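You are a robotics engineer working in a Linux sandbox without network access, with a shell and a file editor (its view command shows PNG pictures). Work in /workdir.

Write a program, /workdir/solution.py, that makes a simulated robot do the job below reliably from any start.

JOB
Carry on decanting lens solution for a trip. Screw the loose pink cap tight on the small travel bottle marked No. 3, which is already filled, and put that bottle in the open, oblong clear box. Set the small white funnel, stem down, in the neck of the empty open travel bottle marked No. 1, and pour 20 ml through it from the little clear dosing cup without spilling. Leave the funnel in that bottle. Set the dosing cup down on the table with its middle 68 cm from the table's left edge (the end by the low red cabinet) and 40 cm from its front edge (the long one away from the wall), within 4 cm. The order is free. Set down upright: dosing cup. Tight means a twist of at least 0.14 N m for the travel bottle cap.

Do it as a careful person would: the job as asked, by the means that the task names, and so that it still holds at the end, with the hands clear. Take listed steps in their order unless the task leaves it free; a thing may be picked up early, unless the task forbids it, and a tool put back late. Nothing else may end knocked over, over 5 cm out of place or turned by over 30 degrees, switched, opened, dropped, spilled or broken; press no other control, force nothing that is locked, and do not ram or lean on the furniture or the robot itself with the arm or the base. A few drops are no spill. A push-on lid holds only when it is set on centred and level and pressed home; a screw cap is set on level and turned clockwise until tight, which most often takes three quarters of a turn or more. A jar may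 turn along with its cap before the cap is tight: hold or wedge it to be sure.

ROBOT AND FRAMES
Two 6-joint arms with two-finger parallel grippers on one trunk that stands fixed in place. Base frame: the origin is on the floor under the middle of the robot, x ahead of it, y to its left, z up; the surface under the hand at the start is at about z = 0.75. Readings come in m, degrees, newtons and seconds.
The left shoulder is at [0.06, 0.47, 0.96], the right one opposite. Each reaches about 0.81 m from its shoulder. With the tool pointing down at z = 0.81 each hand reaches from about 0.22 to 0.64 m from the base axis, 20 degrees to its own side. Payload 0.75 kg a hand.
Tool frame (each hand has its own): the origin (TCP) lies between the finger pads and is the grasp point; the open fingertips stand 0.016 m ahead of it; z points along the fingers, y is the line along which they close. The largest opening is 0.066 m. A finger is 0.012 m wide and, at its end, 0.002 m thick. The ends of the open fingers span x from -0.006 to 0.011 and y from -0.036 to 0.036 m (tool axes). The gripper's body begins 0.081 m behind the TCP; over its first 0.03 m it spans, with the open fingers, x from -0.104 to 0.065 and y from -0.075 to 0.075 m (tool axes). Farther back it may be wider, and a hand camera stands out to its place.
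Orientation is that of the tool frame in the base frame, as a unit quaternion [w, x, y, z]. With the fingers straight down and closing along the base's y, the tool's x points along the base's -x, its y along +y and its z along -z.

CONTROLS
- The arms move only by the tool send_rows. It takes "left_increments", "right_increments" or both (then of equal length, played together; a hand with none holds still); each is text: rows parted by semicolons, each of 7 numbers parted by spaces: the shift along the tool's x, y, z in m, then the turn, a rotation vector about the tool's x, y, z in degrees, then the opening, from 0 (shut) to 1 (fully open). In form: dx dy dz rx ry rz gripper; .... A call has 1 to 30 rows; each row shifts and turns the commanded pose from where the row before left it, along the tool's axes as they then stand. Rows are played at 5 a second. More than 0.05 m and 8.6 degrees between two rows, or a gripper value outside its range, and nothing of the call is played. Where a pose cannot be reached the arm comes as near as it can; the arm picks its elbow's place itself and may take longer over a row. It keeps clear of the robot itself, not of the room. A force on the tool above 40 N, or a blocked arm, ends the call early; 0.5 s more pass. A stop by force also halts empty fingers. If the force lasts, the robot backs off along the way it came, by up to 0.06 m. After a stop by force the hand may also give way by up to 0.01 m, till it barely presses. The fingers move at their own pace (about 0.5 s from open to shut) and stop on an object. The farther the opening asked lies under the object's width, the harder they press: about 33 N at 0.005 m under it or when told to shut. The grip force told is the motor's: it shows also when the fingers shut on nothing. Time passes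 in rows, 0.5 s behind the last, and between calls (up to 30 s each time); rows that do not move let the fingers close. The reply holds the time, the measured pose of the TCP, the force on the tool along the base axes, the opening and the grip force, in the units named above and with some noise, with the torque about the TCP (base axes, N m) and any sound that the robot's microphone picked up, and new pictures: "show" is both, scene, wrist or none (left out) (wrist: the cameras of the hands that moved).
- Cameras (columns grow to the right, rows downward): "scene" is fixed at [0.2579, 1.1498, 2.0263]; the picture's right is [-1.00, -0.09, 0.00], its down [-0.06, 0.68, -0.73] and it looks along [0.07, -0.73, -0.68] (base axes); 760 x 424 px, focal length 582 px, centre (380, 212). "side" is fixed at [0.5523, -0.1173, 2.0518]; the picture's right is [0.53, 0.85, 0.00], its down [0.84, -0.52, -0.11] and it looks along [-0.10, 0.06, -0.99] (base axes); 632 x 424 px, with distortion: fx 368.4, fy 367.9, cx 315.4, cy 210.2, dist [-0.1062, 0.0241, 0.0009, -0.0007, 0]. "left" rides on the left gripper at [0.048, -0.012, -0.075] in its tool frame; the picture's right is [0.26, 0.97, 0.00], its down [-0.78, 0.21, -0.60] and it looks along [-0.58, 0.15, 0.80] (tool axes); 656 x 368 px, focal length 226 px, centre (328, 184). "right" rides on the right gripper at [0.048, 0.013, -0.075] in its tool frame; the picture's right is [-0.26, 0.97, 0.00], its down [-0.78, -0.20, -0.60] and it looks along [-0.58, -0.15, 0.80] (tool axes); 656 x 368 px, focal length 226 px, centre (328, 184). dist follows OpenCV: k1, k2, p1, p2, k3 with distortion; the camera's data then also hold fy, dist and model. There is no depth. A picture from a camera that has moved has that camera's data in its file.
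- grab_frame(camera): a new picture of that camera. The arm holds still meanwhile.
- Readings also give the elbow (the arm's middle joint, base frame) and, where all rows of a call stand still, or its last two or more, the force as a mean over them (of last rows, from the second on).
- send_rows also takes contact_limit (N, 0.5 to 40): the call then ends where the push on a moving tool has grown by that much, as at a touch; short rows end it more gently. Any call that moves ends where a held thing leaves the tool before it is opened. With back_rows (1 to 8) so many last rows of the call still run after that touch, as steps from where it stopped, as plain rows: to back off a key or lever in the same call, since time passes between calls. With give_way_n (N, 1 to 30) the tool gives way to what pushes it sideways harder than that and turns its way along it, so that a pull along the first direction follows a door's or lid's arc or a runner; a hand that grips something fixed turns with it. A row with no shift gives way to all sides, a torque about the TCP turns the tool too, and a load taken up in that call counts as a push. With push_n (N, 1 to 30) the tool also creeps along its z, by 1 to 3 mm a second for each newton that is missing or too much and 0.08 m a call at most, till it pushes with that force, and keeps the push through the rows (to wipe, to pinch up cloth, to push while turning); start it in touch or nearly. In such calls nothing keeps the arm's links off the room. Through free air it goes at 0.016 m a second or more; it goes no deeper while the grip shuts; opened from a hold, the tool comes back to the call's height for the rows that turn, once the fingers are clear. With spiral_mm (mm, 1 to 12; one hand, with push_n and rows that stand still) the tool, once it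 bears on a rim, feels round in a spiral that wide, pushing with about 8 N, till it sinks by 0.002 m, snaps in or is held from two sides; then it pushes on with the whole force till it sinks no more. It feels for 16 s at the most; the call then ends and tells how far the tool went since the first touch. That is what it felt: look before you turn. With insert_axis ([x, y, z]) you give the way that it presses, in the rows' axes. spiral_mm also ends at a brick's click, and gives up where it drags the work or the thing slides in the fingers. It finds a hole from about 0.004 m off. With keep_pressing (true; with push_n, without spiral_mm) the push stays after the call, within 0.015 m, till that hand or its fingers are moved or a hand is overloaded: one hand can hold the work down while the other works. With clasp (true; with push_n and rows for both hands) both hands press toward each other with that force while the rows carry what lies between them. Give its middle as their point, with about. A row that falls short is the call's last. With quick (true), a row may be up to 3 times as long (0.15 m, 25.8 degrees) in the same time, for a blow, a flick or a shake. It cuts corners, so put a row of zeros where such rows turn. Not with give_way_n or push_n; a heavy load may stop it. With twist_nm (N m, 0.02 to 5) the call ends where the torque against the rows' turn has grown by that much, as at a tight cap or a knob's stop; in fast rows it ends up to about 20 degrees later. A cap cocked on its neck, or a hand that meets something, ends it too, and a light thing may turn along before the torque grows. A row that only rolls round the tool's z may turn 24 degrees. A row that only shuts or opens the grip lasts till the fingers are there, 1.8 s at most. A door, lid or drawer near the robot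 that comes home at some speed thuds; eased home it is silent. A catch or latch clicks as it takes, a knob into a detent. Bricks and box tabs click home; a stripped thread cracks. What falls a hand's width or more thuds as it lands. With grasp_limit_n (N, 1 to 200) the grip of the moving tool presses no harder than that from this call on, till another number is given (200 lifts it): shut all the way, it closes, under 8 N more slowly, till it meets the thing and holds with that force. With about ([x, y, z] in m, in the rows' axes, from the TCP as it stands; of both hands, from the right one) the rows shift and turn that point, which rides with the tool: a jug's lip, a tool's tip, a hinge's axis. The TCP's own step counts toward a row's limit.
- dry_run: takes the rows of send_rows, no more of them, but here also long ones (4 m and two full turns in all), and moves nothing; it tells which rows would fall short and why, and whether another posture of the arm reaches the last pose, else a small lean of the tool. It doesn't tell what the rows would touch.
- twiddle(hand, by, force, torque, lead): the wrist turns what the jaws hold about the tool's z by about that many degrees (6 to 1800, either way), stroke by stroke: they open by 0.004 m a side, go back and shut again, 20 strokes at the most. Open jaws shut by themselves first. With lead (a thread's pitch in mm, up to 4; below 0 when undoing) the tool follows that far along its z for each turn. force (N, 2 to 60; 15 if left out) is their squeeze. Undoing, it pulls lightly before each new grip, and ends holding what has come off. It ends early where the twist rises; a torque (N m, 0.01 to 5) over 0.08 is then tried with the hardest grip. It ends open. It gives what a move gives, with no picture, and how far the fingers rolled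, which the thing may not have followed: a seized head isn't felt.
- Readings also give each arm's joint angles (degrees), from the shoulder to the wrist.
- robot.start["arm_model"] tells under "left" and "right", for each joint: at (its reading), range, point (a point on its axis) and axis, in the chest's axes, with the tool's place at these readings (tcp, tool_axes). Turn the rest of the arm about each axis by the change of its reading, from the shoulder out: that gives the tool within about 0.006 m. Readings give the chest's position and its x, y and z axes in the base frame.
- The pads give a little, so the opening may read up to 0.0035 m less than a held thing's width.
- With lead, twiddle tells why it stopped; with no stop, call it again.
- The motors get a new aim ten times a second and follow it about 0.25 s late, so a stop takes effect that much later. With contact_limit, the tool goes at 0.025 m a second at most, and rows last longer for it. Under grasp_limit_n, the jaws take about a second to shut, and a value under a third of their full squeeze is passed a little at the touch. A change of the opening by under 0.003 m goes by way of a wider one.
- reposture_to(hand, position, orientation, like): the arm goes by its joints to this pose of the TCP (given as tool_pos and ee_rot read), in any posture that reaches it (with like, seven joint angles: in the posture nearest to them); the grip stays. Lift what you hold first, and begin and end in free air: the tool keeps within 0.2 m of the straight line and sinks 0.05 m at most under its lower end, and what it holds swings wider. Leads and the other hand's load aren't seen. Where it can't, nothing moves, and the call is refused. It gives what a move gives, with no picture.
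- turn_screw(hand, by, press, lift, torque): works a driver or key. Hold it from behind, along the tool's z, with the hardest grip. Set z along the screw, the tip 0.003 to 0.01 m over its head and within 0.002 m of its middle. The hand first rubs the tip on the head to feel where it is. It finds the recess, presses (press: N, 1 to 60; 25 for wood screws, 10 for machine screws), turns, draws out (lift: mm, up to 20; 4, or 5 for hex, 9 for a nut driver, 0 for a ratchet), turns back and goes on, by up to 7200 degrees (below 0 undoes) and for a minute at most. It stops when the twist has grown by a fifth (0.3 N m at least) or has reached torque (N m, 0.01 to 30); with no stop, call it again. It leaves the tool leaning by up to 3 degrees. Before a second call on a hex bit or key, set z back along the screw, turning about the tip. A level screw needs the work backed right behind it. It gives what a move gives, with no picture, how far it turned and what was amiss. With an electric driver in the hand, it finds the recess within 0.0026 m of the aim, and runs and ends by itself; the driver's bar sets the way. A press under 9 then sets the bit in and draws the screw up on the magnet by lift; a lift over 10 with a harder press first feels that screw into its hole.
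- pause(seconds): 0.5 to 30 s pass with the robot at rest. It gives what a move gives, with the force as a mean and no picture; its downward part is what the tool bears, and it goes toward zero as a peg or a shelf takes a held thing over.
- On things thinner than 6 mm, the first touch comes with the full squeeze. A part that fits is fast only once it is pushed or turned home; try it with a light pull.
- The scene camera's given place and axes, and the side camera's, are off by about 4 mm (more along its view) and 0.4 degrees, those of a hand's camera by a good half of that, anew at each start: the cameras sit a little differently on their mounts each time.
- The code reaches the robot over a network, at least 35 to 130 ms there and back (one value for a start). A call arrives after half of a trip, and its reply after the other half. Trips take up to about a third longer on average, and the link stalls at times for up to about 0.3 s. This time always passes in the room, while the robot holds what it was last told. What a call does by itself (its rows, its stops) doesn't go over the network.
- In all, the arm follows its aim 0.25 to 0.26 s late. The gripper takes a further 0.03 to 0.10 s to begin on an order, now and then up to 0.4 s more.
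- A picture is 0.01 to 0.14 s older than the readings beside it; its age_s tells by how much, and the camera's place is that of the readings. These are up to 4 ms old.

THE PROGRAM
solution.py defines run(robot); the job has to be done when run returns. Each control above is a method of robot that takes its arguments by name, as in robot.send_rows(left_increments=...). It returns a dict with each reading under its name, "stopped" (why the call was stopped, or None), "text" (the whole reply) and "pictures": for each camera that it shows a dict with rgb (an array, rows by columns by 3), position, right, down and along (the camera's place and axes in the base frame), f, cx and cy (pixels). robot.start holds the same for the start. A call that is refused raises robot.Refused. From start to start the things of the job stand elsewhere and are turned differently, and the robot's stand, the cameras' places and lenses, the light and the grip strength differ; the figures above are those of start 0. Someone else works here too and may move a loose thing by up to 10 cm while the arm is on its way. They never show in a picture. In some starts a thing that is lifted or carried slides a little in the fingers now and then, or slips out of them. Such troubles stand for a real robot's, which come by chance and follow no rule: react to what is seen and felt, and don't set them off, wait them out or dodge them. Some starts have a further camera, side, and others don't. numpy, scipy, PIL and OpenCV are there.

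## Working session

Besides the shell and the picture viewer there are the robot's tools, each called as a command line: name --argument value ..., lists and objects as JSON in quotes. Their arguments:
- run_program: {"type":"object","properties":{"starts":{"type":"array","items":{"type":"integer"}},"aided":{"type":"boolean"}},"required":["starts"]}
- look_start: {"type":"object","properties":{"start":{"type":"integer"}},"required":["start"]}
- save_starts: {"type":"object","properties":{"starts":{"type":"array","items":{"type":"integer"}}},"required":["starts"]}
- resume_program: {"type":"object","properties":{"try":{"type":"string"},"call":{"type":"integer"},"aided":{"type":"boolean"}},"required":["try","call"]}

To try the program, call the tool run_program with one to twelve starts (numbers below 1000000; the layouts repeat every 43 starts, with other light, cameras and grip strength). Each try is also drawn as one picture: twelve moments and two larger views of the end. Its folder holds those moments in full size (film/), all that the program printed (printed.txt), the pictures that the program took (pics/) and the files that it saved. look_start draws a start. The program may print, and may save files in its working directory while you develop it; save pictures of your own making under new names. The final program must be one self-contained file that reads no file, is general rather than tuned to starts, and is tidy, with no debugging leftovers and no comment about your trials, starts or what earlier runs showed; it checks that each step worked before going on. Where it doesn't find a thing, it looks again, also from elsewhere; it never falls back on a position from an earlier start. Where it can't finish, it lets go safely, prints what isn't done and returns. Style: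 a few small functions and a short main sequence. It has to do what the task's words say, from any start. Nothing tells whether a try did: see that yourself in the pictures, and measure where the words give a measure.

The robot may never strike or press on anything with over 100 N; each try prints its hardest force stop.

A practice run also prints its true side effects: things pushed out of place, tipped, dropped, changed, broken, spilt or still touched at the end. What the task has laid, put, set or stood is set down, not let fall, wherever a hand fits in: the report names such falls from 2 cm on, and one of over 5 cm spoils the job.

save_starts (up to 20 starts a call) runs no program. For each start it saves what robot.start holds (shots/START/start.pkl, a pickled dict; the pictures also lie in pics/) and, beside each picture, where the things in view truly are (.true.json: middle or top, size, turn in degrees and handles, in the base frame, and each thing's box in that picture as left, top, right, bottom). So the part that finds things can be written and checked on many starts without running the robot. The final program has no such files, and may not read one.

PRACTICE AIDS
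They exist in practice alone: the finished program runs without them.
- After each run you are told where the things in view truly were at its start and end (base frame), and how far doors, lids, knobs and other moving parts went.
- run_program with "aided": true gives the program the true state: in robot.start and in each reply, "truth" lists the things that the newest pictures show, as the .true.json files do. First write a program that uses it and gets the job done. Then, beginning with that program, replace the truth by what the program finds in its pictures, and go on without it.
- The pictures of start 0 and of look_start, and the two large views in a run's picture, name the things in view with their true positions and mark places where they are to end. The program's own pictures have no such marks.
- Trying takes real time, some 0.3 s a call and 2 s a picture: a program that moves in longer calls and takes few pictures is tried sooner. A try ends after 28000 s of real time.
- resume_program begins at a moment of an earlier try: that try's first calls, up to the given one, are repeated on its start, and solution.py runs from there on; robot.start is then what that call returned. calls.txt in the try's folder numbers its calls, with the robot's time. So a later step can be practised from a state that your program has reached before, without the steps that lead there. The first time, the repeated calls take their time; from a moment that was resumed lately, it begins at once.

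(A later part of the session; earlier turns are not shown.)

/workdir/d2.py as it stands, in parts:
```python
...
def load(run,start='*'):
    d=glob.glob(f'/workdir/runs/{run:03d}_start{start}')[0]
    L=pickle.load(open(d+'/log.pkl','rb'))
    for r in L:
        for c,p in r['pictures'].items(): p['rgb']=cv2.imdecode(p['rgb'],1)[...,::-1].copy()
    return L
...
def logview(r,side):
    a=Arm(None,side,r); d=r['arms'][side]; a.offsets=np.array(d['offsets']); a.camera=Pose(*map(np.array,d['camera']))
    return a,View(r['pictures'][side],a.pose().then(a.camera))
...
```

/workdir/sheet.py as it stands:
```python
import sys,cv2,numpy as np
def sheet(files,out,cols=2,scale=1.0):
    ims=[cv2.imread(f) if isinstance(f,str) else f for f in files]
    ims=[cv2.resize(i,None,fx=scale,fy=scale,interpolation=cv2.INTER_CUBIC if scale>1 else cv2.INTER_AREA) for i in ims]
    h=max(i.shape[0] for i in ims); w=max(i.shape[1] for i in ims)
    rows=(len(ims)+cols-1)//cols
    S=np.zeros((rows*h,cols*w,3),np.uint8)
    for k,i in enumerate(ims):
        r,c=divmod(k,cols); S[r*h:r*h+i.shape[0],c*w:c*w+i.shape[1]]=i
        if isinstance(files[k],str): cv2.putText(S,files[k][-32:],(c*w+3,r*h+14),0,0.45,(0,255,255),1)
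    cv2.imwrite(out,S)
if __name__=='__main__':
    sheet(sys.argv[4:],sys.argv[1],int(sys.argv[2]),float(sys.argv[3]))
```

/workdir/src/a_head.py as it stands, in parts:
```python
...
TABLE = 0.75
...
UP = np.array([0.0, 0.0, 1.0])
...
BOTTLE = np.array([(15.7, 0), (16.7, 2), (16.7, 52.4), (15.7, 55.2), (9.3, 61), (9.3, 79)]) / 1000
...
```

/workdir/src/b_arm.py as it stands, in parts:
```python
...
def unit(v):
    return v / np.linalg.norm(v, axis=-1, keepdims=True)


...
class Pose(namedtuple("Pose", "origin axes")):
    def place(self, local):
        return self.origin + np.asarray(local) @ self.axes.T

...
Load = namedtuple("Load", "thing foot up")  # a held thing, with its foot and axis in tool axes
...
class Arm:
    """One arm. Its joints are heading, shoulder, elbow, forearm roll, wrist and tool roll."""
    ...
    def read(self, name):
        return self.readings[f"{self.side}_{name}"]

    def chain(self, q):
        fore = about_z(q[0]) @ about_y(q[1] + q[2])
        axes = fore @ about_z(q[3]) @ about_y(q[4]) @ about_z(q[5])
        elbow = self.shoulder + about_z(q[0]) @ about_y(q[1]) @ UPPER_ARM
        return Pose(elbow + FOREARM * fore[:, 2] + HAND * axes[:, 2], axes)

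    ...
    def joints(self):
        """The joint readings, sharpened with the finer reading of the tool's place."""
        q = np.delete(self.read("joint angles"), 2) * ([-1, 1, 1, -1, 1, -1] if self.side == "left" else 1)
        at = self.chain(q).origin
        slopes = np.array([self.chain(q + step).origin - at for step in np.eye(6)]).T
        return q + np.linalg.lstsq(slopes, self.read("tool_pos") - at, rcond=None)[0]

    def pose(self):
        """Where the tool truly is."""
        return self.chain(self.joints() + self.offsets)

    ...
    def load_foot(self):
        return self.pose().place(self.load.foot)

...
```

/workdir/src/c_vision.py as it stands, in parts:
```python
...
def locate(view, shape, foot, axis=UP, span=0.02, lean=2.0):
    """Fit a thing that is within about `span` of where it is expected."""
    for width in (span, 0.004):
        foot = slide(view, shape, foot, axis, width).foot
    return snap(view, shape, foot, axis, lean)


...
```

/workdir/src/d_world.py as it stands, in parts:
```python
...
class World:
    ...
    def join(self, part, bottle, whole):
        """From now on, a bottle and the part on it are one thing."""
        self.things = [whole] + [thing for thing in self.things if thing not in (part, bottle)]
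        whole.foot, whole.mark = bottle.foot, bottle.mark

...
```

```bash
cd /workdir; cat > t51.py <<'E'
from d2 import *
run,s,a,b=map(int,sys.argv[1:5])
L=load(run,s)
def arm_at(r,side):
    a=Arm.__new__(Arm); a.side=side; a.readings=r; a.shoulder=np.array([0.06, 0.47 if side == "left" else -0.47, 0.96]); a.offsets=np.array(r['arms'][side]['offsets']); a.aim=np.array(r['arms'][side]['aim']); return a
W=L[a]['world']; side=[k for k in W['arms'] if W['arms'][k]['load']][0]; ld=W['arms'][side]['load']; foot=np.array(W['feet']['empty'][0])
for k in range(a,min(b,len(L))):
    A=arm_at(L[k],side); A.load=Load(None,np.array(ld[1]),np.array(ld[2])); x=unit(A.pose().axes[:,0]*[1,1,0]); d=A.load_foot()-foot
    print(k,L[k]['call'][:4],'t%.1f'%L[k]['t'],'z%.1f r%.1f s%.1f'%(d[2]*1e3,d@x*1e3,d@np.cross(UP,x)*1e3),'q',np.round(A.joints(),2),'lag',np.round(A.aim-A.joints(),2),'F',A.read('wrist_force'))
E
python3 t51.py 50 4 5 19 | cut -c1-220
```

```text
5 send t782.6 z99.2 r0.0 s0.4 q [67.41 34.66 72.35 -0.3  47.95 -6.6 ] lag [-0.13 -1.67 -0.63  0.3  -0.06 -0.26] F [-3.4, -7.7, -4.6]
6 send t785.1 z96.5 r0.9 s0.0 q [67.42 34.63 73.01 -0.3  47.23 -6.6 ] lag [-0.22 -1.85  0.1   0.3  -0.25 -0.35] F [6.7, 16.0, 1.6]
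7 send t786.1 z96.7 r-0.5 s0.3 q [67.41 34.65 73.03 -0.3  46.84 -6.6 ] lag [-0.21 -1.58  0.08  0.3  -0.45 -0.35] F [2.9, 8.8, 2.0]
8 send t787.1 z96.8 r-1.0 s0.4 q [67.4  34.64 73.07 -0.3  46.67 -6.6 ] lag [-0.2  -1.27  0.04  0.3  -0.64 -0.35] F [1.1, 3.7, 2.7]
9 send t788.0 z97.2 r-2.1 s0.8 q [67.38 34.62 73.12 -0.3  46.34 -6.6 ] lag [-0.18 -0.95 -0.01  0.3  -0.6  -0.35] F [0.5, 3.5, 3.6]
10 send t789.0 z97.5 r-3.8 s1.0 q [67.38 34.63 73.15 -0.3  45.86 -6.6 ] lag [-0.14 -0.65 -0.05  0.3  -0.25 -0.35] F [1.1, 3.0, 5.3]
11 send t790.0 z97.1 r-3.6 s1.0 q [67.38 34.65 73.18 -0.31 45.87 -6.6 ] lag [-0.09 -0.37 -0.07  0.31 -0.04 -0.35] F [0.0, 1.1, 3.9]
12 send t791.0 z94.8 r-2.6 s0.9 q [67.38 34.83 73.23 -0.3  45.95 -6.6 ] lag [-0.05 -0.25 -0.13  0.3   0.08 -0.35] F [-1.3, -1.5, 4.0]
13 send t792.0 z91.2 r-1.0 s0.2 q [67.4  35.13 73.26 -0.2  46.17 -6.9 ] lag [-0.03 -0.26 -0.16  0.2  -0.05 -0.05] F [-1.2, -5.3, 2.4]
14 send t793.0 z88.8 r-0.6 s0.3 q [67.4  35.37 73.26 -0.2  46.15 -6.9 ] lag [-0.02 -0.2  -0.15  0.2  -0.18 -0.05] F [1.6, 3.1, 5.4]
15 send t794.0 z85.6 r-0.5 s0.2 q [67.41 35.66 73.36 -0.2  45.86 -6.9 ] lag [-0.03 -0.21 -0.26  0.2  -0.03 -0.05] F [1.3, 1.6, 5.8]
16 send t795.5 z75.2 r1.4 s-0.3 q [67.43 36.69 73.33 -0.19 45.82 -6.9 ] lag [-0.02  0.22 -0.22 -0.    0.04  0.  ] F [-4.5, -11.9, 5.0]
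17 send t796.3 z75.2 r1.4 s-0.3 q [67.43 36.69 73.33 -0.19 45.82 -6.9 ] lag [-0.02  0.22 -0.22 -0.    0.04  0.  ] F [-5.0, -11.4, 5.2]
```

View /workdir/runs/050_start4/fits0.jpg

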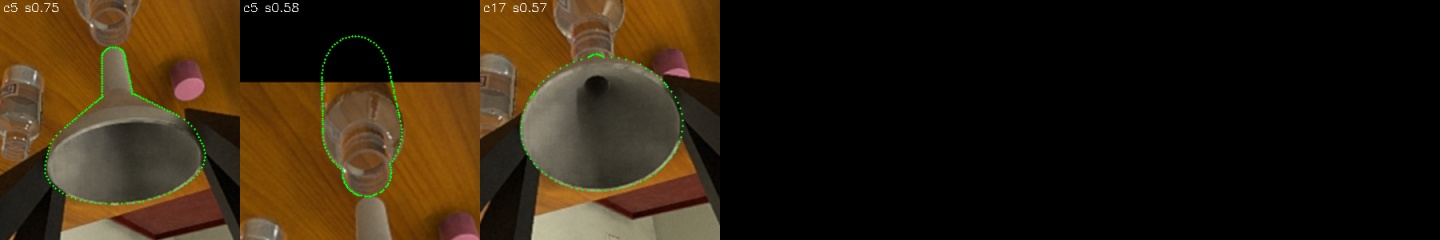

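```bash
cd /workdir; cat runs/049_start17/printed.txt | head -3 | cut -c1-600; grep home runs/049_start17/dev.txt | cut -c1-100 | head -12; python3 t51.py 49 17 5 44 | cut -c1-200
```

```text
1,0:-- z82 r-1.1 n12 | 0,0:-- z82 r-2.4 n15 | 2,0:-- z82 r-0.9 n6 | 1,0:-- z79 r0.8 n18 | 0,0:-- z82 r-2.2 n11 | 2,0:IN z73 r1.3 n17 | 1,0:-- z83 r-1.7 n6 | 0,0:-- z82 r-1.9 n25 | 1,0:IN z75 r1.2 n22 | 1,0:-- z79 r-0.1 n19
[16 t443]   home 11 calls, miss [ 1.1 -1.4  3.7] aimed [ 1.1 -1.5 10.3]
[34 t464]   home 14 calls, miss [ 1.8 -2.   4. ] aimed [ 1.4 -1.6  9.3]
[43 t477]   home 5 calls, miss [ 1.8 -1.9  4.5] aimed [ 1.5 -1.7 10. ]
[64 t501]   home 17 calls, miss [0.  0.1 1. ] aimed [ 0.8 -0.6  5. ]
[78 t519]   home 10 calls, miss [ 1.2 -1.8  4.2] aimed [ 0.9 -1.4  7.7]
[98 t542]   home 16 calls, miss [-0.2  0.  -4.7] aimed [ 1.1 -1.7  9.3]
[107 t555]   home 5 calls, miss [ 1.9 -1.7  4.6] aimed [ 1.3 -1.9 10.1]
[135 t587]   home 24 calls, miss [ 1.3 -1.2  4.5] aimed [ 0.7 -1.2  7.8]
[160 t615]   home 21 calls, miss [-0.7 -0.3 -2.5] aimed [ 0.8 -0.8  6.3]
[182 t640]   home 18 calls, miss [ 1.2 -1.   1.2] aimed [ 1.  -0.8  5.5]
5 send t430.2 z97.8 r0.1 s-0.1 q [-51.    37.21  68.82   0.1   48.12   6.1 ] lag [-0.07 -2.02 -0.29 -0.1  -0.64  0.13] F [-6.4, 8.8, -5.5]
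6 send t432.2 z97.7 r-0.1 s0.0 q [-51.01  37.14  69.1    0.1   47.69   6.1 ] lag [-0.02 -2.31  0.53 -0.1  -0.89  0.12] F [13.5, -15.5, 1.1]
7 send t433.2 z98.1 r-1.7 s-0.6 q [-51.01  37.14  69.13   0.2   47.24   6.1 ] lag [-0.02 -2.02  0.5  -0.2  -0.89  0.12] F [10.1, -10.7, 1.5]
8 send t434.2 z97.9 r-2.4 s-0.6 q [-51.01  37.13  69.27   0.2   46.88   6.  ] lag [-0.02 -1.7   0.36 -0.2  -0.74  0.22] F [7.7, -7.6, 0.9]
9 send t435.3 z97.6 r-3.6 s-0.4 q [-51.04  37.14  69.39   0.19  46.41   6.  ] lag [ 0.01 -1.41  0.24 -0.19 -0.37  0.22] F [7.7, -10.8, 3.5]
10 send t436.4 z96.3 r-2.8 s-0.1 q [-51.02  37.16  69.57   0.09  46.36   6.  ] lag [-0.01 -1.13  0.06 -0.09 -0.13  0.22] F [8.1, -8.4, 3.7]
11 send t437.4 z95.5 r-1.4 s0.1 q [-51.05  37.12  69.72   0.19  46.54   6.  ] lag [ 0.06 -0.8  -0.09 -0.19 -0.22  0.22] F [-5.6, 4.8, 0.5]
12 send t438.4 z95.3 r-1.3 s0.0 q [-51.05  37.14  69.73   0.19  46.54   6.  ] lag [ 0.09 -0.51 -0.1  -0.19 -0.43  0.22] F [-2.9, 3.2, 3.9]
13 send t439.5 z94.9 r-2.9 s-0.3 q [-51.04  37.23  69.75   0.19  46.06   6.  ] lag [ 0.12 -0.3  -0.12 -0.19 -0.16  0.22] F [0.9, -1.5, 5.7]
14 send t440.5 z90.1 r-1.2 s-0.2 q [-51.02  37.66  69.76   0.19  46.26   6.  ] lag [ 0.1  -0.43 -0.13 -0.19 -0.22  0.22] F [-6.0, 6.8, 1.7]
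15 send t441.6 z88.3 r-0.9 s-0.2 q [-51.03  37.83  69.74   0.19  46.25   6.  ] lag [ 0.1  -0.31 -0.11 -0.19 -0.3   0.22] F [-1.2, 0.6, 4.7]
16 send t443.4 z81.7 r-0.8 s-0.2 q [-51.02  38.56  69.63   0.19  46.04   6.1 ] lag [-0.    0.68 -0.   -0.    0.22 -0.1 ] F [-6.0, 6.1, 10.8]
17 send t444.2 z81.7 r-0.9 s-0.2 q [-51.02  38.59  69.58   0.19  46.06   6.1 ] lag [-0.    0.65  0.05 -0.    0.19 -0.1 ] F [-5.0, 5.7, 10.4]
18 send t446.0 z85.8 r4.3 s0.1 q [-51.    38.38  68.73   0.2   48.63   6.1 ] lag [ 0.01 -2.92 -0.68 -0.2  -0.16  0.22] F [3.3, -3.5, -7.3]
19 send t447.0 z100.4 r-0.0 s-0.0 q [-51.01  37.11  68.54   0.1   48.46   6.1 ] lag [ 0.03 -2.98 -0.48 -0.1  -0.49  0.22] F [2.7, -2.6, -7.2]
20 send t447.9 z100.9 r-0.2 s-0.1 q [-51.01  37.07  68.54   0.1   48.44   6.1 ] lag [ 0.03 -2.94 -0.48 -0.1  -0.46  0.22] F [4.2, -6.5, -6.0]
21 send t449.9 z100.7 r-1.5 s0.1 q [-51.01  36.94  69.06  -0.    47.46   6.2 ] lag [ 0.03 -2.77  0.08  0.   -0.08 -0.01] F [13.0, -17.0, -2.4]
22 send t451.0 z100.8 r-1.4 s0.0 q [-51.    36.9   69.12  -0.    47.41   6.2 ] lag [ 0.02 -2.43  0.02  0.   -0.4  -0.01] F [6.1, -7.8, -3.1]
23 send t452.0 z101.2 r-2.0 s-0.1 q [-51.    36.89  69.1    0.    47.31   6.2 ] lag [ 0.02 -2.12  0.04 -0.   -0.67 -0.01] F [4.9, -6.0, -2.0]
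24 send t453.1 z101.8 r-3.0 s-0.1 q [-51.01  36.84  69.13  -0.    47.04   6.2 ] lag [ 0.02 -1.77  0.01  0.   -0.71 -0.01] F [2.5, -6.0, -0.4]
25 send t454.1 z102.6 r-5.0 s-0.5 q [-51.    36.85  69.12   0.    46.53   6.2 ] lag [ 0.01 -1.48  0.02 -0.   -0.36 -0.01] F [8.8, -9.5, 3.0]
26 send t455.1 z101.5 r-4.2 s-1.4 q [-50.97  36.84  69.33   0.21  46.44   6.2 ] lag [-0.01 -1.16 -0.19 -0.21 -0.03 -0.01] F [9.0, -10.8, 4.2]
27 send t456.2 z101.2 r-4.2 s-1.2 q [-50.98  36.87  69.33   0.2   46.43   6.2 ] lag [-0.08 -0.9  -0.19 -0.2   0.13 -0.01] F [4.1, -3.7, 4.2]
28 send t457.2 z100.3 r-2.4 s-0.3 q [-50.98  36.87  69.36   0.    46.85   6.2 ] lag [-0.14 -0.6  -0.22 -0.   -0.14 -0.01] F [-7.0, 9.4, 0.1]
29 send t458.2 z100.1 r-2.5 s-0.2 q [-50.99  36.9   69.34   0.    46.83   6.2 ] lag [-0.14 -0.33 -0.21 -0.   -0.33 -0.01] F [-1.8, 3.0, 4.3]
30 send t459.3 z97.5 r-3.0 s-0.1 q [-51.    37.18  69.36  -0.    46.55   6.2 ] lag [-0.12 -0.31 -0.22  0.   -0.24 -0.01] F [-2.6, 3.4, 3.7]
31 send t460.3 z96.0 r-3.9 s-0.4 q [-51.05  37.35  69.39   0.19  46.2    6.1 ] lag [-0.08 -0.18 -0.25 -0.19  0.11  0.09] F [3.5, -2.3, 6.0]
32 send t461.4 z91.4 r-2.7 s0.1 q [-51.07  37.76  69.44   0.18  46.24   6.  ] lag [-0.06 -0.29 -0.3  -0.18  0.29  0.19] F [-0.2, 0.8, 4.6]
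33 send t462.4 z87.4 r-1.5 s-0.0 q [-51.06  38.14  69.4    0.21  46.39   6.  ] lag [-0.07 -0.37 -0.26 -0.21  0.29  0.19] F [-2.2, 3.7, 3.3]
34 send t464.4 z82.1 r-2.1 s-0.1 q [-51.06  38.67  69.47   0.21  45.86   6.  ] lag [-0.    0.69 -0.33  0.    0.53  0.  ] F [-7.6, 9.2, 10.9]
35 send t465.2 z82.1 r-1.6 s-0.0 q [-51.05  38.67  69.43   0.21  46.03   6.  ] lag [-0.    0.7  -0.29 -0.    0.35  0.  ] F [-9.3, 10.9, 8.2]
36 send t466.9 z85.8 r4.4 s1.2 q [-51.07  38.45  68.64   0.11  48.74   6.1 ] lag [ 0.06 -2.95 -0.7  -0.11  0.13  0.19] F [4.2, -6.6, -7.2]
37 send t468.0 z100.5 r0.4 s0.7 q [-51.07  37.1   68.58   0.11  48.51   6.1 ] lag [ 0.13 -2.96 -0.64 -0.11 -0.29  0.19] F [0.2, -0.9, -7.6]
38 send t468.8 z101.1 r0.1 s0.7 q [-51.08  37.08  68.52   0.1   48.52   6.1 ] lag [ 0.13 -2.93 -0.58 -0.1  -0.3   0.19] F [0.1, -2.5, -7.5]
39 send t472.0 z96.0 r4.2 s0.3 q [-50.98  37.27  69.01   0.01  48.72   6.4 ] lag [ 0.09 -0.28 -0.2  -0.01 -0.01 -0.17] F [2.8, -4.4, 6.3]
40 send t473.3 z91.7 r3.8 s0.7 q [-50.95  37.71  69.05  -0.19  48.37   6.5 ] lag [ 0.03 -0.42 -0.24  0.19 -0.54 -0.27] F [-5.1, 4.8, 4.2]
41 send t474.5 z88.5 r-0.2 s0.1 q [-50.95  38.18  69.04  -0.19  47.14   6.6 ] lag [ 0.03 -0.59 -0.23  0.19 -0.02 -0.37] F [2.6, -4.2, 4.5]
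42 send t475.6 z88.1 r0.1 s0.1 q [-50.95  38.19  69.07  -0.19  47.16   6.6 ] lag [ 0.03 -0.61 -0.26  0.19  0.06 -0.37] F [1.3, -3.3, 3.3]
43 send t477.4 z82.6 r-0.3 s-0.0 q [-50.93  38.76  69.11  -0.21  46.72   6.6 ] lag [-0.02  0.5  -0.3   0.02  0.44  0.  ] F [1.9, -2.2, 9.8]
```

```bash
cd /workdir; cat t48.py; grep -n "load\|sees" runs/049_start17/dev.txt | cut -c1-150 | head -32
```

```text
from d2 import *
import re
ims=[]
for run,s in ((38,9),(39,4),(41,16),(38,17),(29,2)):
    L=load(run,s); txt=open(f'runs/{run:03d}_start{s}/dev.txt').read(); txt=txt[txt.index('seat_funnel'):]
    row=[]
    for m in list(re.finditer(r'\[(\d+) t\d+\]\s+home',txt))[:6]:
        c=int(m[1])+1; r=L[c]; side=list(r['pictures'])[0]; a,v=logview(r,side); W=r['world']; ld=W['arms'][side]['load']
        tip=a.pose().place(ld[1]); neck=np.array(W['feet']['empty'][0])+0.079*UP; t=np.linspace(0,6.28,16)[:,None]; ring=np.hstack([np.cos(t),np.sin(t),0*t])
        im,M=zoom(v,v.project(neck[None])[0],28,250); dots(im,M,v.project(neck+0.0093*ring),(0,255,0)); dots(im,M,v.project(tip+0.0049*ring),(0,0,255))
        cv2.putText(im,f'{run}_{s} {side[0]} z{(tip[2]-TABLE)*1e3:.0f}',(3,14),0,0.5,(255,255,255),1); row.append(im)
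    ims.append(np.hstack(row+[np.zeros_like(row[0])]*(6-len(row))))
cv2.imwrite('o.jpg',np.vstack(ims),[1,92])
1:[5 t430]   load l funnel 0.84 foot [25.3 -3.5 47.3] up [ 0.  0. -0.] gap 0.0444 true tilt 0 err [-2  1  0] z 96 
2:[5 t430]   sees l b1 True [0.75] moved [ 0.3 -0.1 -0. ] err (array([0, 0]), 0)
4:[17 t444]   load l funnel 0.81 foot [25.2 -3.4 47.3] up [-0.   0.2  0. ] gap 0.0444 true tilt 0 err [-2  1  1] z 80 
5:[20 t448]   load l funnel 0.88 foot [25.2 -3.4 47.2] up [ 0.  -0.1 -0. ] gap 0.0444 true tilt 0 err [-2  2  2] z 100 
6:[20 t448]   sees l b1 True [0.79] moved [-0.6  0.3  0.3] err (array([-1,  0]), 0)
8:[35 t465]   load l funnel 0.82 foot [25.  -3.4 47.3] up [-0.   0.2  0. ] gap 0.0444 true tilt 0 err [-2  1  2] z 81 
9:[38 t469]   load l funnel 0.86 foot [24.7 -3.3 47.5] up [ 0.1  0.3 -0. ] gap 0.0444 true tilt 1 err [-3  1  2] z 100 
10:[38 t469]   sees l b1 True [0.74] moved [ 0.4 -0.8 -0.2] err (array([ 0, -1]), 0)
12:[44 t478]   load l funnel 0.8 foot [24.6 -3.3 47.6] up [ 0.   0.1 -0. ] gap 0.0444 true tilt 0 err [-2  1  2] z 81 
13:[47 t482]   load l funnel 0.84 foot [24.4 -3.2 47.6] up [ 0.1  0.3 -0. ] gap 0.0444 true tilt 0 err [-3  2  1] z 96 
14:[47 t482]   sees l b1 True [0.7] moved [-1.7  1.5  3. ] err (array([-2,  2]), 0)
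16:[65 t502]   load l funnel 0.8 foot [24.3 -3.3 47.6] up [-0.   0.1  0. ] gap 0.0444 true tilt 0 err [-2  1  2] z 81 
17:[68 t506]   load l funnel 0.86 foot [24.3 -3.2 47.6] up [ 0.  0. -0.] gap 0.0444 true tilt 0 err [-2  2  1] z 102 
18:[68 t506]   sees l b1 True [0.73] moved [ 1.5 -1.8 -2.9] err (array([-1,  0]), 0)
20:[79 t520]   load l funnel 0.81 foot [24.2 -3.2 47.6] up [-0.   0.1  0. ] gap 0.0444 true tilt 0 err [-2  2  2] z 81 
21:[82 t524]   load l funnel 0.83 foot [23.6 -3.1 48. ] up [ 0.2  0.7 -0. ] gap 0.0442 true tilt 0 err [-2  2  1] z 96 
22:[82 t524]   sees l b1 True [0.66] moved [-1.7  1.7  2.8] err (array([-2,  2]), 0)
24:[99 t543]   load l funnel 0.72 foot [22.8 -3.  48.7] up [0.1 0.7 0. ] gap 0.0442 true tilt 1 err [-2  1  1] z 74 
25:[102 t547]   load l funnel 0.85 foot [23.5 -3.1 47.9] up [-0.  -0.6 -0. ] gap 0.0442 true tilt 0 err [-2  2  1] z 105 
26:[102 t547]   sees l b1 True [0.72] moved [ 1.9 -2.  -3. ] err (array([0, 0]), 0)
28:[108 t556]   load l funnel 0.79 foot [23.4 -3.  48. ] up [ 0.   0.2 -0. ] gap 0.0442 true tilt 0 err [-2  2  2] z 81 
29:[111 t560]   load l funnel 0.85 foot [23.1 -2.9 48.1] up [ 0.1  0.3 -0. ] gap 0.0442 true tilt 0 err [-2  1  2] z 97 
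30:[111 t560]   sees l b1 True [0.7] moved [-0.5  0.6  0.3] err (array([0, 0]), 0)
32:[136 t588]   load l funnel 0.8 foot [23.  -2.9 48.1] up [ 0.1  0.1 -0. ] gap 0.0442 true tilt 0 err [-2  2  2] z 81 
33:[139 t592]   load l funnel 0.84 foot [23.  -2.9 48.1] up [-0. -0.  0.] gap 0.0442 true tilt 0 err [-2  1  2] z 97 
34:[139 t592]   sees l b1 True [0.68] moved [-1.5  1.5  2.8] err (array([-2,  2]), 0)
36:[161 t616]   load l funnel 0.73 foot [23.  -2.9 48.1] up [-0. -0. -0.] gap 0.0442 true tilt 1 err [-2  2  2] z 77 
37:[164 t620]   load l funnel 0.85 foot [23.  -2.9 48.1] up [-0.  0.  0.] gap 0.0442 true tilt 0 err [-2  2  2] z 102 
38:[164 t620]   sees l b1 True [0.66] moved [ 0.1  0.2 -0.3] err (array([-1,  2]), 0)
40:[183 t641]   load l funnel 0.78 foot [23.5 -3.  47.8] up [-0.1 -0.6  0. ] gap 0.0442 true tilt 1 err [-2  2  2] z 80 
```

```bash
cd /workdir; cat > t52.py <<'E'
from d2 import *
import re
def arm_at(r,side):
    a=Arm.__new__(Arm); a.side=side; a.readings=r; a.shoulder=np.array([0.06, 0.47 if side == "left" else -0.47, 0.96]); a.offsets=np.array(r['arms'][side]['offsets']); a.aim=np.array(r['arms'][side]['aim']); return a
for run,s in ((44,9),(48,9),(45,17),(49,17),(46,16),(47,4)):
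    L=load(run,s); txt=open(f'runs/{run:03d}_start{s}/dev.txt').read(); res=open(f'runs/{run:03d}_start{s}/printed.txt').read().split('\n')[0].split(' | ')
    for m,rs in zip(re.finditer(r'\[(\d+) t\d+\]\s+home (\d+)',txt),res):
        c=int(m[1]); W=L[c-1]['world']; side=[k for k in W['arms'] if W['arms'][k]['load']][0]; ld=W['arms'][side]['load']; out=[]; foot=np.array(W['feet']['empty'][0])
        for k in (c-2,c-1,c):
            a=arm_at(L[k],side); a.load=Load(None,np.array(ld[1]),np.array(ld[2])); x=unit(a.pose().axes[:,0]*[1,1,0]); d=a.load_foot()-foot
            sl=a.chain(a.joints()+a.offsets+[0,.1,0,0,0,0]).place(ld[1])-a.load_foot(); p=d+sl*(0.079-d[2])/sl[2]
            out.append('z%.1f lag%5.2f'%(d[2]*1e3,(a.aim-a.joints())[1])+(' r%4.1f s%4.1f'%(p@x*1e3,p@np.cross(UP,x)*1e3) if k>=c-1 else ''))
        print(run,'foot%4.1f'%((foot[2]-TABLE)*1e3),' | '.join(out),rs[:18])
E
python3 t52.py | head -70
```

```text
44 foot 0.5 z80.3 lag-0.82 | z80.2 lag-0.83 r 2.1 s-0.5 | z79.0 lag 0.11 r 2.3 s 0.6 2,0:-- z79 r2.1 n4
44 foot 0.2 z80.1 lag-0.63 | z79.7 lag-0.64 r-1.2 s 0.0 | z79.1 lag 0.31 r-0.5 s-0.2 -1,0:-- z79 r-0.9 
44 foot 0.0 z83.4 lag-0.37 | z83.3 lag-0.40 r 2.6 s 0.1 | z71.2 lag-0.30 r 2.0 s 0.8 3,0:IN z71 r3.2 n1
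44 foot 0.3 z81.2 lag-0.40 | z81.0 lag-0.40 r-0.4 s-0.1 | z78.9 lag 0.45 r-1.1 s-0.3 0,0:-- z79 r-1.3 n
44 foot 0.4 z81.9 lag-0.56 | z81.9 lag-0.58 r 3.9 s 0.1 | z78.8 lag 0.29 r 3.3 s 0.5 4,0:-- z79 r3.0 n3
44 foot 0.0 z85.0 lag-0.39 | z84.9 lag-0.40 r 0.8 s 0.2 | z73.7 lag-0.06 r 0.1 s 0.7 1,0:IN z73 r0.6 n9
44 foot 0.2 z79.6 lag-0.57 | z80.0 lag-0.56 r 4.7 s 0.3 | z79.2 lag 0.29 r 2.4 s 0.5 5,0:-- z79 r2.7 n4
44 foot-0.3 z80.6 lag-0.50 | z80.7 lag-0.51 r 2.0 s 0.1 | z79.2 lag 0.34 r-0.8 s 0.3 2,0:-- z79 r-1.1 n
44 foot 0.4 z84.8 lag-0.22 | z84.8 lag-0.22 r-0.4 s 0.1 | z78.7 lag 0.53 r-1.5 s-0.1 0,0:-- z79 r-1.8 n
44 foot-0.0 z84.1 lag-0.45 | z83.6 lag-0.42 r 2.9 s-0.0 | z79.4 lag 0.48 r 2.3 s-0.4 3,0:-- z79 r2.1 n1
44 foot 0.5 z87.2 lag-0.18 | z84.7 lag-0.07 r 1.0 s 0.1 | z71.3 lag 0.01 r 0.6 s-0.1 1,0:IN z70 r0.9 n1
44 foot 0.3 z79.1 lag-0.51 | z78.9 lag-0.52 r 3.9 s 0.4 | z78.7 lag 0.35 r 3.8 s 0.0 4,0:-- z79 r3.7 n4
44 foot 0.4 z92.0 lag 0.16 | z85.5 lag-0.08 r 1.6 s 1.0 | z78.5 lag 0.74 r 1.5 s 1.1 2,1:-- z78 r1.8 n1
44 foot 0.4 z81.5 lag-0.27 | z81.4 lag-0.30 r 1.6 s-0.8 | z78.6 lag 0.48 r 1.0 s-2.0 2,-1:-- z78 r0.9 n
44 foot 0.5 z78.6 lag-0.54 | z78.6 lag-0.55 r 1.7 s 2.7 | z78.5 lag 0.27 r 0.0 s 2.4 2,2:-- z78 r0.1 n4
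44 foot 0.3 z82.2 lag-0.12 | z81.9 lag-0.14 r 2.0 s-1.8 | z78.6 lag 0.74 r 2.1 s-2.9 2,-2:-- z78 r2.0 n
48 foot 0.2 z85.4 lag-0.47 | z85.4 lag-0.46 r 0.7 s 0.1 | z72.9 lag-0.20 r 0.7 s 0.1 1,0:IN z72 r1.6 n1
48 foot 0.1 z80.4 lag-0.73 | z80.4 lag-0.72 r-0.2 s-0.2 | z73.9 lag-0.32 r 0.5 s 0.0 0,0:IN z73 r1.4 n3
48 foot 0.4 z89.5 lag-0.17 | z85.5 lag-0.32 r 1.6 s-0.2 | z78.8 lag 0.50 r 0.9 s 0.1 2,0:-- z79 r2.8 n1
48 foot 0.1 z81.8 lag-0.59 | z81.5 lag-0.58 r 0.7 s-0.2 | z73.1 lag-0.26 r 1.7 s 0.5 1,0:IN z72 r2.0 n2
48 foot 0.4 z83.0 lag-0.67 | z83.1 lag-0.68 r-0.2 s 0.1 | z73.8 lag-0.31 r-0.2 s-0.3 0,0:IN z73 r0.6 n2
48 foot 0.1 z82.7 lag-0.68 | z82.5 lag-0.71 r 1.9 s-0.2 | z79.1 lag 0.19 r 1.8 s-0.7 2,0:-- z79 r1.8 n3
48 foot 0.6 z82.8 lag-0.67 | z82.9 lag-0.66 r 0.9 s-0.2 | z78.6 lag 0.14 r-0.5 s-0.3 1,0:-- z78 r-0.6 n
48 foot-0.1 z87.7 lag-0.36 | z85.9 lag-0.47 r-0.4 s-0.0 | z79.3 lag 0.46 r-0.8 s 0.0 0,0:-- z79 r-1.2 n
48 foot-0.1 z86.4 lag-0.42 | z85.7 lag-0.47 r 0.6 s-0.2 | z79.4 lag 0.47 r 0.5 s 0.6 1,0:-- z79 r0.6 n1
48 foot 0.5 z82.7 lag-0.52 | z83.0 lag-0.54 r 0.7 s-0.0 | z73.4 lag-0.21 r 1.2 s 0.2 1,0:IN z73 r2.1 n1
45 foot 0.7 z81.5 lag-0.81 | z81.4 lag-0.83 r 1.6 s-0.2 | z75.7 lag-0.38 r-0.3 s-0.3 2,0:IN z75 r0.1 n3
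45 foot-1.7 z84.3 lag-0.74 | z84.1 lag-0.72 r-1.4 s 0.1 | z81.8 lag 0.33 r-2.2 s 0.3 -1,0:-- z82 r-3.3 
45 foot-1.4 z84.7 lag-0.76 | z84.3 lag-0.78 r 2.6 s-0.1 | z72.7 lag-0.52 r 3.7 s-0.4 3,0:IN z72 r4.5 n2
45 foot-1.7 z85.1 lag-0.50 | z84.8 lag-0.50 r-0.2 s-0.2 | z82.3 lag 0.58 r-0.7 s-0.7 0,0:-- z82 r-1.9 n
45 foot-1.4 z82.4 lag-0.78 | z82.2 lag-0.78 r 3.7 s-0.2 | z81.8 lag 0.30 r 2.8 s 0.4 4,0:-- z82 r-1.4 n
45 foot 0.9 z83.9 lag-0.78 | z84.3 lag-0.80 r 1.0 s-0.1 | z79.9 lag 0.02 r-1.2 s-1.0 1,0:-- z80 r-1.6 n
45 foot 0.7 z81.5 lag-0.65 | z81.5 lag-0.68 r 5.0 s-0.0 | z80.0 lag 0.21 r 3.1 s-0.7 5,0:-- z80 r3.0 n1
45 foot 1.1 z82.5 lag-0.89 | z82.2 lag-0.91 r 1.6 s 0.1 | z79.1 lag-0.08 r 2.2 s 0.3 2,0:-- z79 r2.1 n3
45 foot 0.8 z82.4 lag-0.71 | z81.4 lag-0.75 r-0.0 s-0.1 | z71.3 lag-0.66 r 1.2 s 0.0 0,0:IN z71 r1.8 n1
45 foot 0.8 z79.2 lag-1.07 | z79.1 lag-1.07 r 2.8 s 0.4 | z79.0 lag-0.27 r 2.0 s 0.2 3,0:-- z79 r1.7 n4
45 foot 0.9 z82.1 lag-0.79 | z81.4 lag-0.84 r 0.9 s-0.3 | z72.3 lag-0.68 r 1.4 s 0.3 1,0:IN z72 r1.8 n1
45 foot 0.4 z81.2 lag-0.81 | z81.0 lag-0.84 r 3.5 s 0.1 | z79.6 lag 0.02 r 2.1 s 0.7 4,0:-- z79 r1.8 n1
45 foot 0.7 z84.7 lag-0.80 | z84.5 lag-0.81 r 2.0 s 0.9 | z79.0 lag-0.01 r 2.1 s 1.3 2,1:-- z79 r1.9 n1
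45 foot 0.7 z80.0 lag-1.22 | z79.8 lag-1.24 r 1.9 s-1.1 | z78.9 lag-0.42 r 2.2 s-1.4 2,-1:-- z79 r2.0 n
45 foot 0.6 z78.8 lag-1.22 | z78.8 lag-1.22 r 1.8 s 1.8 | z78.6 lag-0.46 r 1.6 s 2.2 2,2:-- z79 r1.5 n4
45 foot 0.6 z79.0 lag-1.27 | z79.0 lag-1.30 r 2.0 s-2.1 | z78.8 lag-0.50 r 1.5 s-1.5 2,-2:-- z79 r1.3 n
49 foot-1.6 z90.1 lag-0.43 | z88.3 lag-0.31 r 1.0 s 0.1 | z81.7 lag 0.68 r-0.2 s-0.1 1,0:-- z82 r-1.1 n
49 foot-1.3 z91.3 lag-0.29 | z87.3 lag-0.37 r-0.4 s-0.2 | z82.0 lag 0.69 r-2.0 s-0.4 0,0:-- z82 r-2.4 n
49 foot-1.5 z88.4 lag-0.59 | z88.0 lag-0.61 r 1.6 s-0.2 | z82.5 lag 0.50 r 0.2 s-0.5 2,0:-- z82 r-0.9 n
49 foot 1.6 z83.3 lag-0.69 | z83.0 lag-0.69 r 1.0 s-0.2 | z79.0 lag 0.14 r 1.1 s-0.1 1,0:-- z79 r0.8 n1
49 foot-1.3 z85.7 lag-0.57 | z85.7 lag-0.58 r-0.2 s 0.1 | z82.2 lag 0.54 r-1.4 s-0.0 0,0:-- z82 r-2.2 n
49 foot 1.4 z87.4 lag-0.52 | z87.3 lag-0.54 r 1.7 s 0.2 | z73.3 lag-0.27 r 0.8 s-0.1 2,0:IN z73 r1.3 n1
49 foot-1.6 z87.2 lag-0.47 | z88.1 lag-0.49 r 0.6 s 0.1 | z82.6 lag 0.59 r-0.6 s-0.6 1,0:-- z83 r-1.7 n
49 foot-1.3 z86.9 lag-0.68 | z85.8 lag-0.70 r 0.0 s 0.2 | z82.5 lag 0.42 r-0.9 s-0.3 0,0:-- z82 r-1.9 n
49 foot 1.5 z84.9 lag-0.74 | z84.3 lag-0.72 r 1.0 s-0.2 | z75.5 lag-0.14 r 0.3 s 0.7 1,0:IN z75 r1.2 n2
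49 foot 1.2 z84.0 lag-0.53 | z83.5 lag-0.54 r 0.7 s-0.3 | z79.2 lag 0.24 r-0.4 s-0.5 1,0:-- z79 r-0.1 n
46 foot 0.4 z81.3 lag-0.44 | z81.0 lag-0.45 r 1.5 s 0.1 | z77.9 lag 0.39 r 2.4 s-0.8 2,0:-- z78 r3.5 n1
46 foot 0.2 z83.5 lag-0.22 | z83.2 lag-0.23 r-1.4 s-0.1 | z70.0 lag-0.23 r-0.9 s 1.2 -1,0:IN z70 r1.5 n
46 foot 0.4 z83.4 lag-0.27 | z83.3 lag-0.28 r 3.0 s 0.2 | z77.2 lag 0.37 r 0.5 s 0.3 3,0:-- z79 r15.6 n
46 foot 0.1 z82.9 lag-0.45 | z82.7 lag-0.43 r-0.1 s 0.2 | z76.9 lag 0.31 r-1.1 s 0.6 0,0:-- z77 r-0.6 n
46 foot-0.1 z80.3 lag-0.53 | z80.3 lag-0.52 r 3.6 s 0.3 | z80.2 lag 0.60 r 2.8 s-0.4 4,0:-- z78 r3.7 n3
47 foot 0.7 z84.1 lag-0.35 | z83.9 lag-0.35 r 1.6 s 0.0 | z78.5 lag 0.45 r 2.5 s-0.4 2,0:-- z78 r2.8 n1
47 foot-0.9 z80.7 lag-0.97 | z80.6 lag-0.98 r-1.5 s 0.1 | z80.5 lag-0.04 r-1.7 s-0.1 -1,0:-- z80 r-2.3 
47 foot 1.0 z82.0 lag-0.84 | z81.9 lag-0.87 r 2.6 s-0.1 | z78.1 lag-0.09 r 2.8 s-0.9 3,0:-- z78 r3.0 n2
47 foot-1.2 z82.5 lag-0.64 | z82.1 lag-0.68 r-0.3 s 0.1 | z80.7 lag 0.31 r 0.2 s-0.2 0,0:-- z81 r-0.5 n
47 foot-1.5 z81.2 lag-0.73 | z81.1 lag-0.74 r 3.8 s 0.1 | z81.0 lag 0.30 r 3.1 s-0.0 4,0:-- z81 r3.3 n2
47 foot 0.6 z81.3 lag-0.76 | z81.0 lag-0.77 r 0.8 s 0.1 | z74.4 lag-0.39 r 0.2 s 0.5 1,0:IN z74 r1.3 n2
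47 foot-1.2 z81.4 lag-0.61 | z81.4 lag-0.63 r 4.9 s-0.0 | z80.2 lag 0.24 r 2.4 s 0.6 5,0:-- z81 r5.2 n1
47 foot 0.0 z79.9 lag-0.83 | z80.0 lag-0.85 r 1.7 s-0.2 | z79.4 lag-0.03 r 0.3 s 1.5 2,0:-- z79 r0.0 n4
47 foot 0.4 z86.8 lag-0.00 | z81.7 lag-0.23 r-0.1 s 0.3 | z71.7 lag-0.10 r-0.3 s 0.1 0,0:IN z71 r1.2 n1
47 foot 0.4 z81.7 lag-0.44 | z81.7 lag-0.48 r 2.9 s 0.1 | z79.1 lag 0.32 r 0.6 s 1.0 3,0:-- z79 r1.0 n1
47 foot 0.4 z83.2 lag-0.52 | z83.2 lag-0.53 r 0.6 s-0.2 | z78.8 lag 0.23 r-0.8 s 0.3 1,0:-- z79 r-0.8 n
47 foot 0.2 z82.8 lag-0.42 | z82.7 lag-0.43 r 3.9 s-0.1 | z78.9 lag 0.38 r 3.0 s 0.4 4,0:-- z79 r3.0 n2
47 foot 0.3 z79.2 lag-0.76 | z78.9 lag-0.74 r 2.2 s 1.1 | z79.0 lag 0.11 r 2.1 s 1.0 2,1:-- z79 r2.6 n4
```

```bash
cd /workdir; cat > t53.py <<'E'
import glob,re,collections
D=collections.defaultdict(list)
for p in sorted(glob.glob('runs/0[2-4]*_start*/dev.txt')):
    step=''; prev=''
    if int(p[5:8])<28: continue
    for l in open(p):
        m=re.match(r'\[\d+ t\d+\] (\w+)',l)
        if m and m[1] in ('take_stock','screw_cap_on','tighten_cap','pack_bottle','free_cup','seat_funnel','pour','park_cup','regroup'): step=m[1]
        m=re.search(r'sees (\w) (\w+) (\w+) \[([^\]]*)\]',l)
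        if m and m[4] and step: D[(step,m[2],'load' in prev,m[3])].append(max(map(float,m[4].split(','))))
        prev=l
for k,v in sorted(D.items()): print(k,len(v),sorted(v)[:8],max(v))
E
python3 t53.py | head -40; grep -h "  box" runs/03[0-9]*/dev.txt | cut -c1-90 | awk '{$1="";$2="";print}' | tr '\n' ';' | cut -c1-2500
```

```text
('free_cup', 'cup', False, 'True') 8 [0.6, 0.61, 0.74, 0.78, 0.81, 0.81, 0.81, 0.86] 0.86
('free_cup', 'cup', True, 'True') 4 [0.65, 0.68, 0.76, 0.81] 0.81
('pack_bottle', 'b3', False, 'True') 40 [0.55, 0.64, 0.65, 0.66, 0.66, 0.67, 0.67, 0.67] 0.83
('pack_bottle', 'b3', True, 'True') 20 [0.7, 0.73, 0.74, 0.74, 0.75, 0.75, 0.78, 0.79] 0.86
('park_cup', 'cap', False, 'True') 1 [0.93] 0.93
('park_cup', 'cup', False, 'True') 14 [0.71, 0.72, 0.74, 0.75, 0.76, 0.77, 0.77, 0.78] 0.86
('park_cup', 'cup', True, 'True') 24 [0.47, 0.51, 0.51, 0.52, 0.57, 0.59, 0.6, 0.6] 0.82
('park_cup', 'funnel', True, 'True') 1 [0.89] 0.89
('pour', 'b1', True, 'True') 43 [0.43, 0.47, 0.5, 0.52, 0.52, 0.53, 0.55, 0.55] 0.76
('pour', 'cup', False, 'True') 36 [0.5, 0.51, 0.52, 0.54, 0.54, 0.55, 0.55, 0.55] 0.91
('regroup', 'b1', False, 'True') 56 [0.59, 0.6, 0.6, 0.61, 0.61, 0.61, 0.61, 0.62] 0.77
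('regroup', 'b1', True, 'True') 1 [0.49] 0.49
('regroup', 'b3', False, 'False') 1 [0.09] 0.09
('regroup', 'b3', False, 'True') 12 [0.7, 0.72, 0.72, 0.72, 0.73, 0.73, 0.74, 0.74] 0.77
('regroup', 'b3', True, 'False') 2 [0.04, 0.28] 0.28
('regroup', 'b3', True, 'True') 1 [0.37] 0.37
('regroup', 'cap', False, 'False') 5 [0.8, 0.81, 0.81, 0.82, 0.82] 0.82
('regroup', 'cap', False, 'True') 11 [0.8, 0.8, 0.81, 0.82, 0.82, 0.82, 0.84, 0.85] 0.88
('regroup', 'cup', False, 'True') 53 [0.72, 0.75, 0.76, 0.77, 0.77, 0.77, 0.77, 0.77] 0.87
('regroup', 'funnel', False, 'False') 8 [0.09, 0.09, 0.09, 0.1, 0.1, 0.11, 0.11, 0.12] 0.12
('regroup', 'funnel', False, 'True') 20 [0.76, 0.77, 0.78, 0.81, 0.81, 0.81, 0.81, 0.81] 0.9
('regroup', 'funnel', True, 'True') 12 [0.51, 0.51, 0.51, 0.52, 0.52, 0.66, 0.69, 0.74] 0.86
('screw_cap_on', 'b3', False, 'True') 24 [0.57, 0.59, 0.64, 0.64, 0.64, 0.65, 0.65, 0.66] 0.77
('screw_cap_on', 'b3', True, 'False') 2 [0.32, 0.32] 0.32
('screw_cap_on', 'b3', True, 'True') 57 [0.34, 0.35, 0.35, 0.35, 0.36, 0.37, 0.38, 0.38] 0.74
('screw_cap_on', 'cap', False, 'False') 8 [0.88, 0.88, 0.89, 0.89, 0.92, 0.92, 0.92, 0.92] 0.92
('screw_cap_on', 'cap', False, 'True') 52 [0.83, 0.83, 0.84, 0.84, 0.84, 0.84, 0.84, 0.85] 0.94
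('seat_funnel', 'b1', True, 'False') 2 [0.05, 0.06] 0.06
('seat_funnel', 'b1', True, 'True') 134 [0.43, 0.43, 0.44, 0.44, 0.44, 0.47, 0.48, 0.48] 0.81
('seat_funnel', 'funnel', False, 'False') 2 [0.08, 0.12] 0.12
('seat_funnel', 'funnel', False, 'True') 73 [0.53, 0.62, 0.7, 0.71, 0.78, 0.78, 0.78, 0.8] 0.95
('seat_funnel', 'funnel', True, 'False') 1 [0.14] 0.14
('seat_funnel', 'funnel', True, 'True') 8 [0.79, 0.81, 0.82, 0.83, 0.89, 0.92, 0.92, 0.95] 0.95
  box r True (array([-5, -3]), 180);  box r True (array([2, 0]), 0);  box r True (array([-2, 6]), 0);  box l True (array([ 0, -2]), 179);  box r True (array([1, 5]), 177);  box r True (array([ 2, -1]), 180);  box l True (array([ 7, 11]), 175);  box l False False;  box l True (array([54, -6]), 87);  box l False False;  box r True (array([22, 16]), 0);  box l False False;  box l False False;  box r True (array([ 5, -1]), 179);  box l True (array([ 9, -5]), 179);  box r True (array([ 0, -9]), 3);  box r True (array([-2, 4]), 2);  box r True (array([-2, 3]), 0);  box r True (array([-2, 3]), 0);  box r True (array([-1, 3]), 1);  box l True (array([-12, 6]), 3);  box l False False;  box r True (array([ 6, -1]), 180);  box l True (array([6, 1]), 2);  box l True (array([4, 2]), 180);  box l True (array([4, 2]), 180);  box l True (array([4, 2]), 179);  box l True (array([ 2, -2]), 1);  box l True (array([1, 3]), 1);  box l True (array([-2, 4]), 3);  box l True (array([-2, -1]), 180);  box l True (array([-2, 0]), 180);  box l True (array([-2, 0]), 180);  box l True (array([-3, 0]), 180);  box l True (array([-3, 0]), 180);  box l True (array([-3, 0]), 180);  box l True (array([-9, -2]), 180);  box l True (array([-1, -1]), 1);  box l True (array([ 0, -2]), 3);  box l True (array([-1, -2]), 2);  box l True (array([-3, -4]), 0);  box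 l True (array([-2, -5]), 0);  box l True (array([-2, -5]), 0);  box l True (array([-5, 12]), 4);  box l True (array([ 4, -4]), 180);  box l True (array([ 5, -4]), 180);  box l True (array([ 5, -4]), 179);  box l True (array([-4, 19]), 175);  box l True (array([ 5, -4]), 179);  box l True (array([ 8, -3]), 4);  box l True (array([10, -5]), 179);  box l False False;  box r True (array([-2, 6]), 1);  box l True (array([-5, 4]), 0);  box l True (array([-3, 0]), 180);  box l True (array([-2, 0]), 180);
```

```bash
cd /workdir; cat > t54.py <<'E'
from d2 import *
import re
for p in sorted(glob.glob('runs/0[23]*_start*/dev.txt')):
    run=int(p[5:8]); s=int(p.split('start')[1].split('/')[0]); txt=open(p).read()
    m=re.search(r'\[(\d+) t\d+\] tighten_cap',txt)
    if run<28 or not m: continue
    L=pickle.load(open(p.replace('dev.txt','log.pkl'),'rb')); r=L[int(m[1])]
    if 'left' not in r['pictures']: continue
    for c,q in r['pictures'].items(): q['rgb']=cv2.imdecode(q['rgb'],1)[...,::-1].copy()
    a,v=logview(r,'left'); foot=np.array(L[int(m[1])-1]['world']['feet']['full'][0]); ld=L[int(m[1])-1]['world']['arms']['left']['load']
    f=locate(v,BOTTLE,foot,span=0.006); t=a.pose(); up=t.axes@ld[2]
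    g=locate(v,BOTTLE[:4],t.place(ld[1])-0.063*up,up,span=0.006)
    print(run,s,'old place %.2f'%f.score,'hanging %.2f'%g.score,end=' | ')
E
python3 t54.py | head
```

```text
28 0 old place 0.14 hanging 0.25 | 28 13 old place 0.09 hanging 0.21 | 28 2 old place 0.13 hanging 0.22 | 28 23 old place 0.11 hanging 0.21 | 28 3 old place 0.14 hanging 0.22 | 29 13 old place 0.10 hanging 0.34 | 29 16 old place 0.18 hanging 0.30 | 29 2 old place 0.14 hanging 0.26 | 29 23 old place 0.09 hanging 0.23 | 29 3 old place 0.09 hanging 0.21 | 29 8 old place 0.06 hanging 0.21 | 38 1 old place 0.09 hanging 0.29 | 38 10 old place 0.16 hanging 0.31 | 38 11 old place 0.11 hanging 0.21 | 38 12 old place 0.08 hanging 0.20 | 38 14 old place 0.06 hanging 0.18 | 38 15 old place 0.09 hanging 0.27 | 38 17 old place 0.10 hanging 0.26 | 38 5 old place 0.08 hanging 0.39 | 38 7 old place 0.07 hanging 0.21 | 38 9 old place 0.07 hanging 0.17 | 
```

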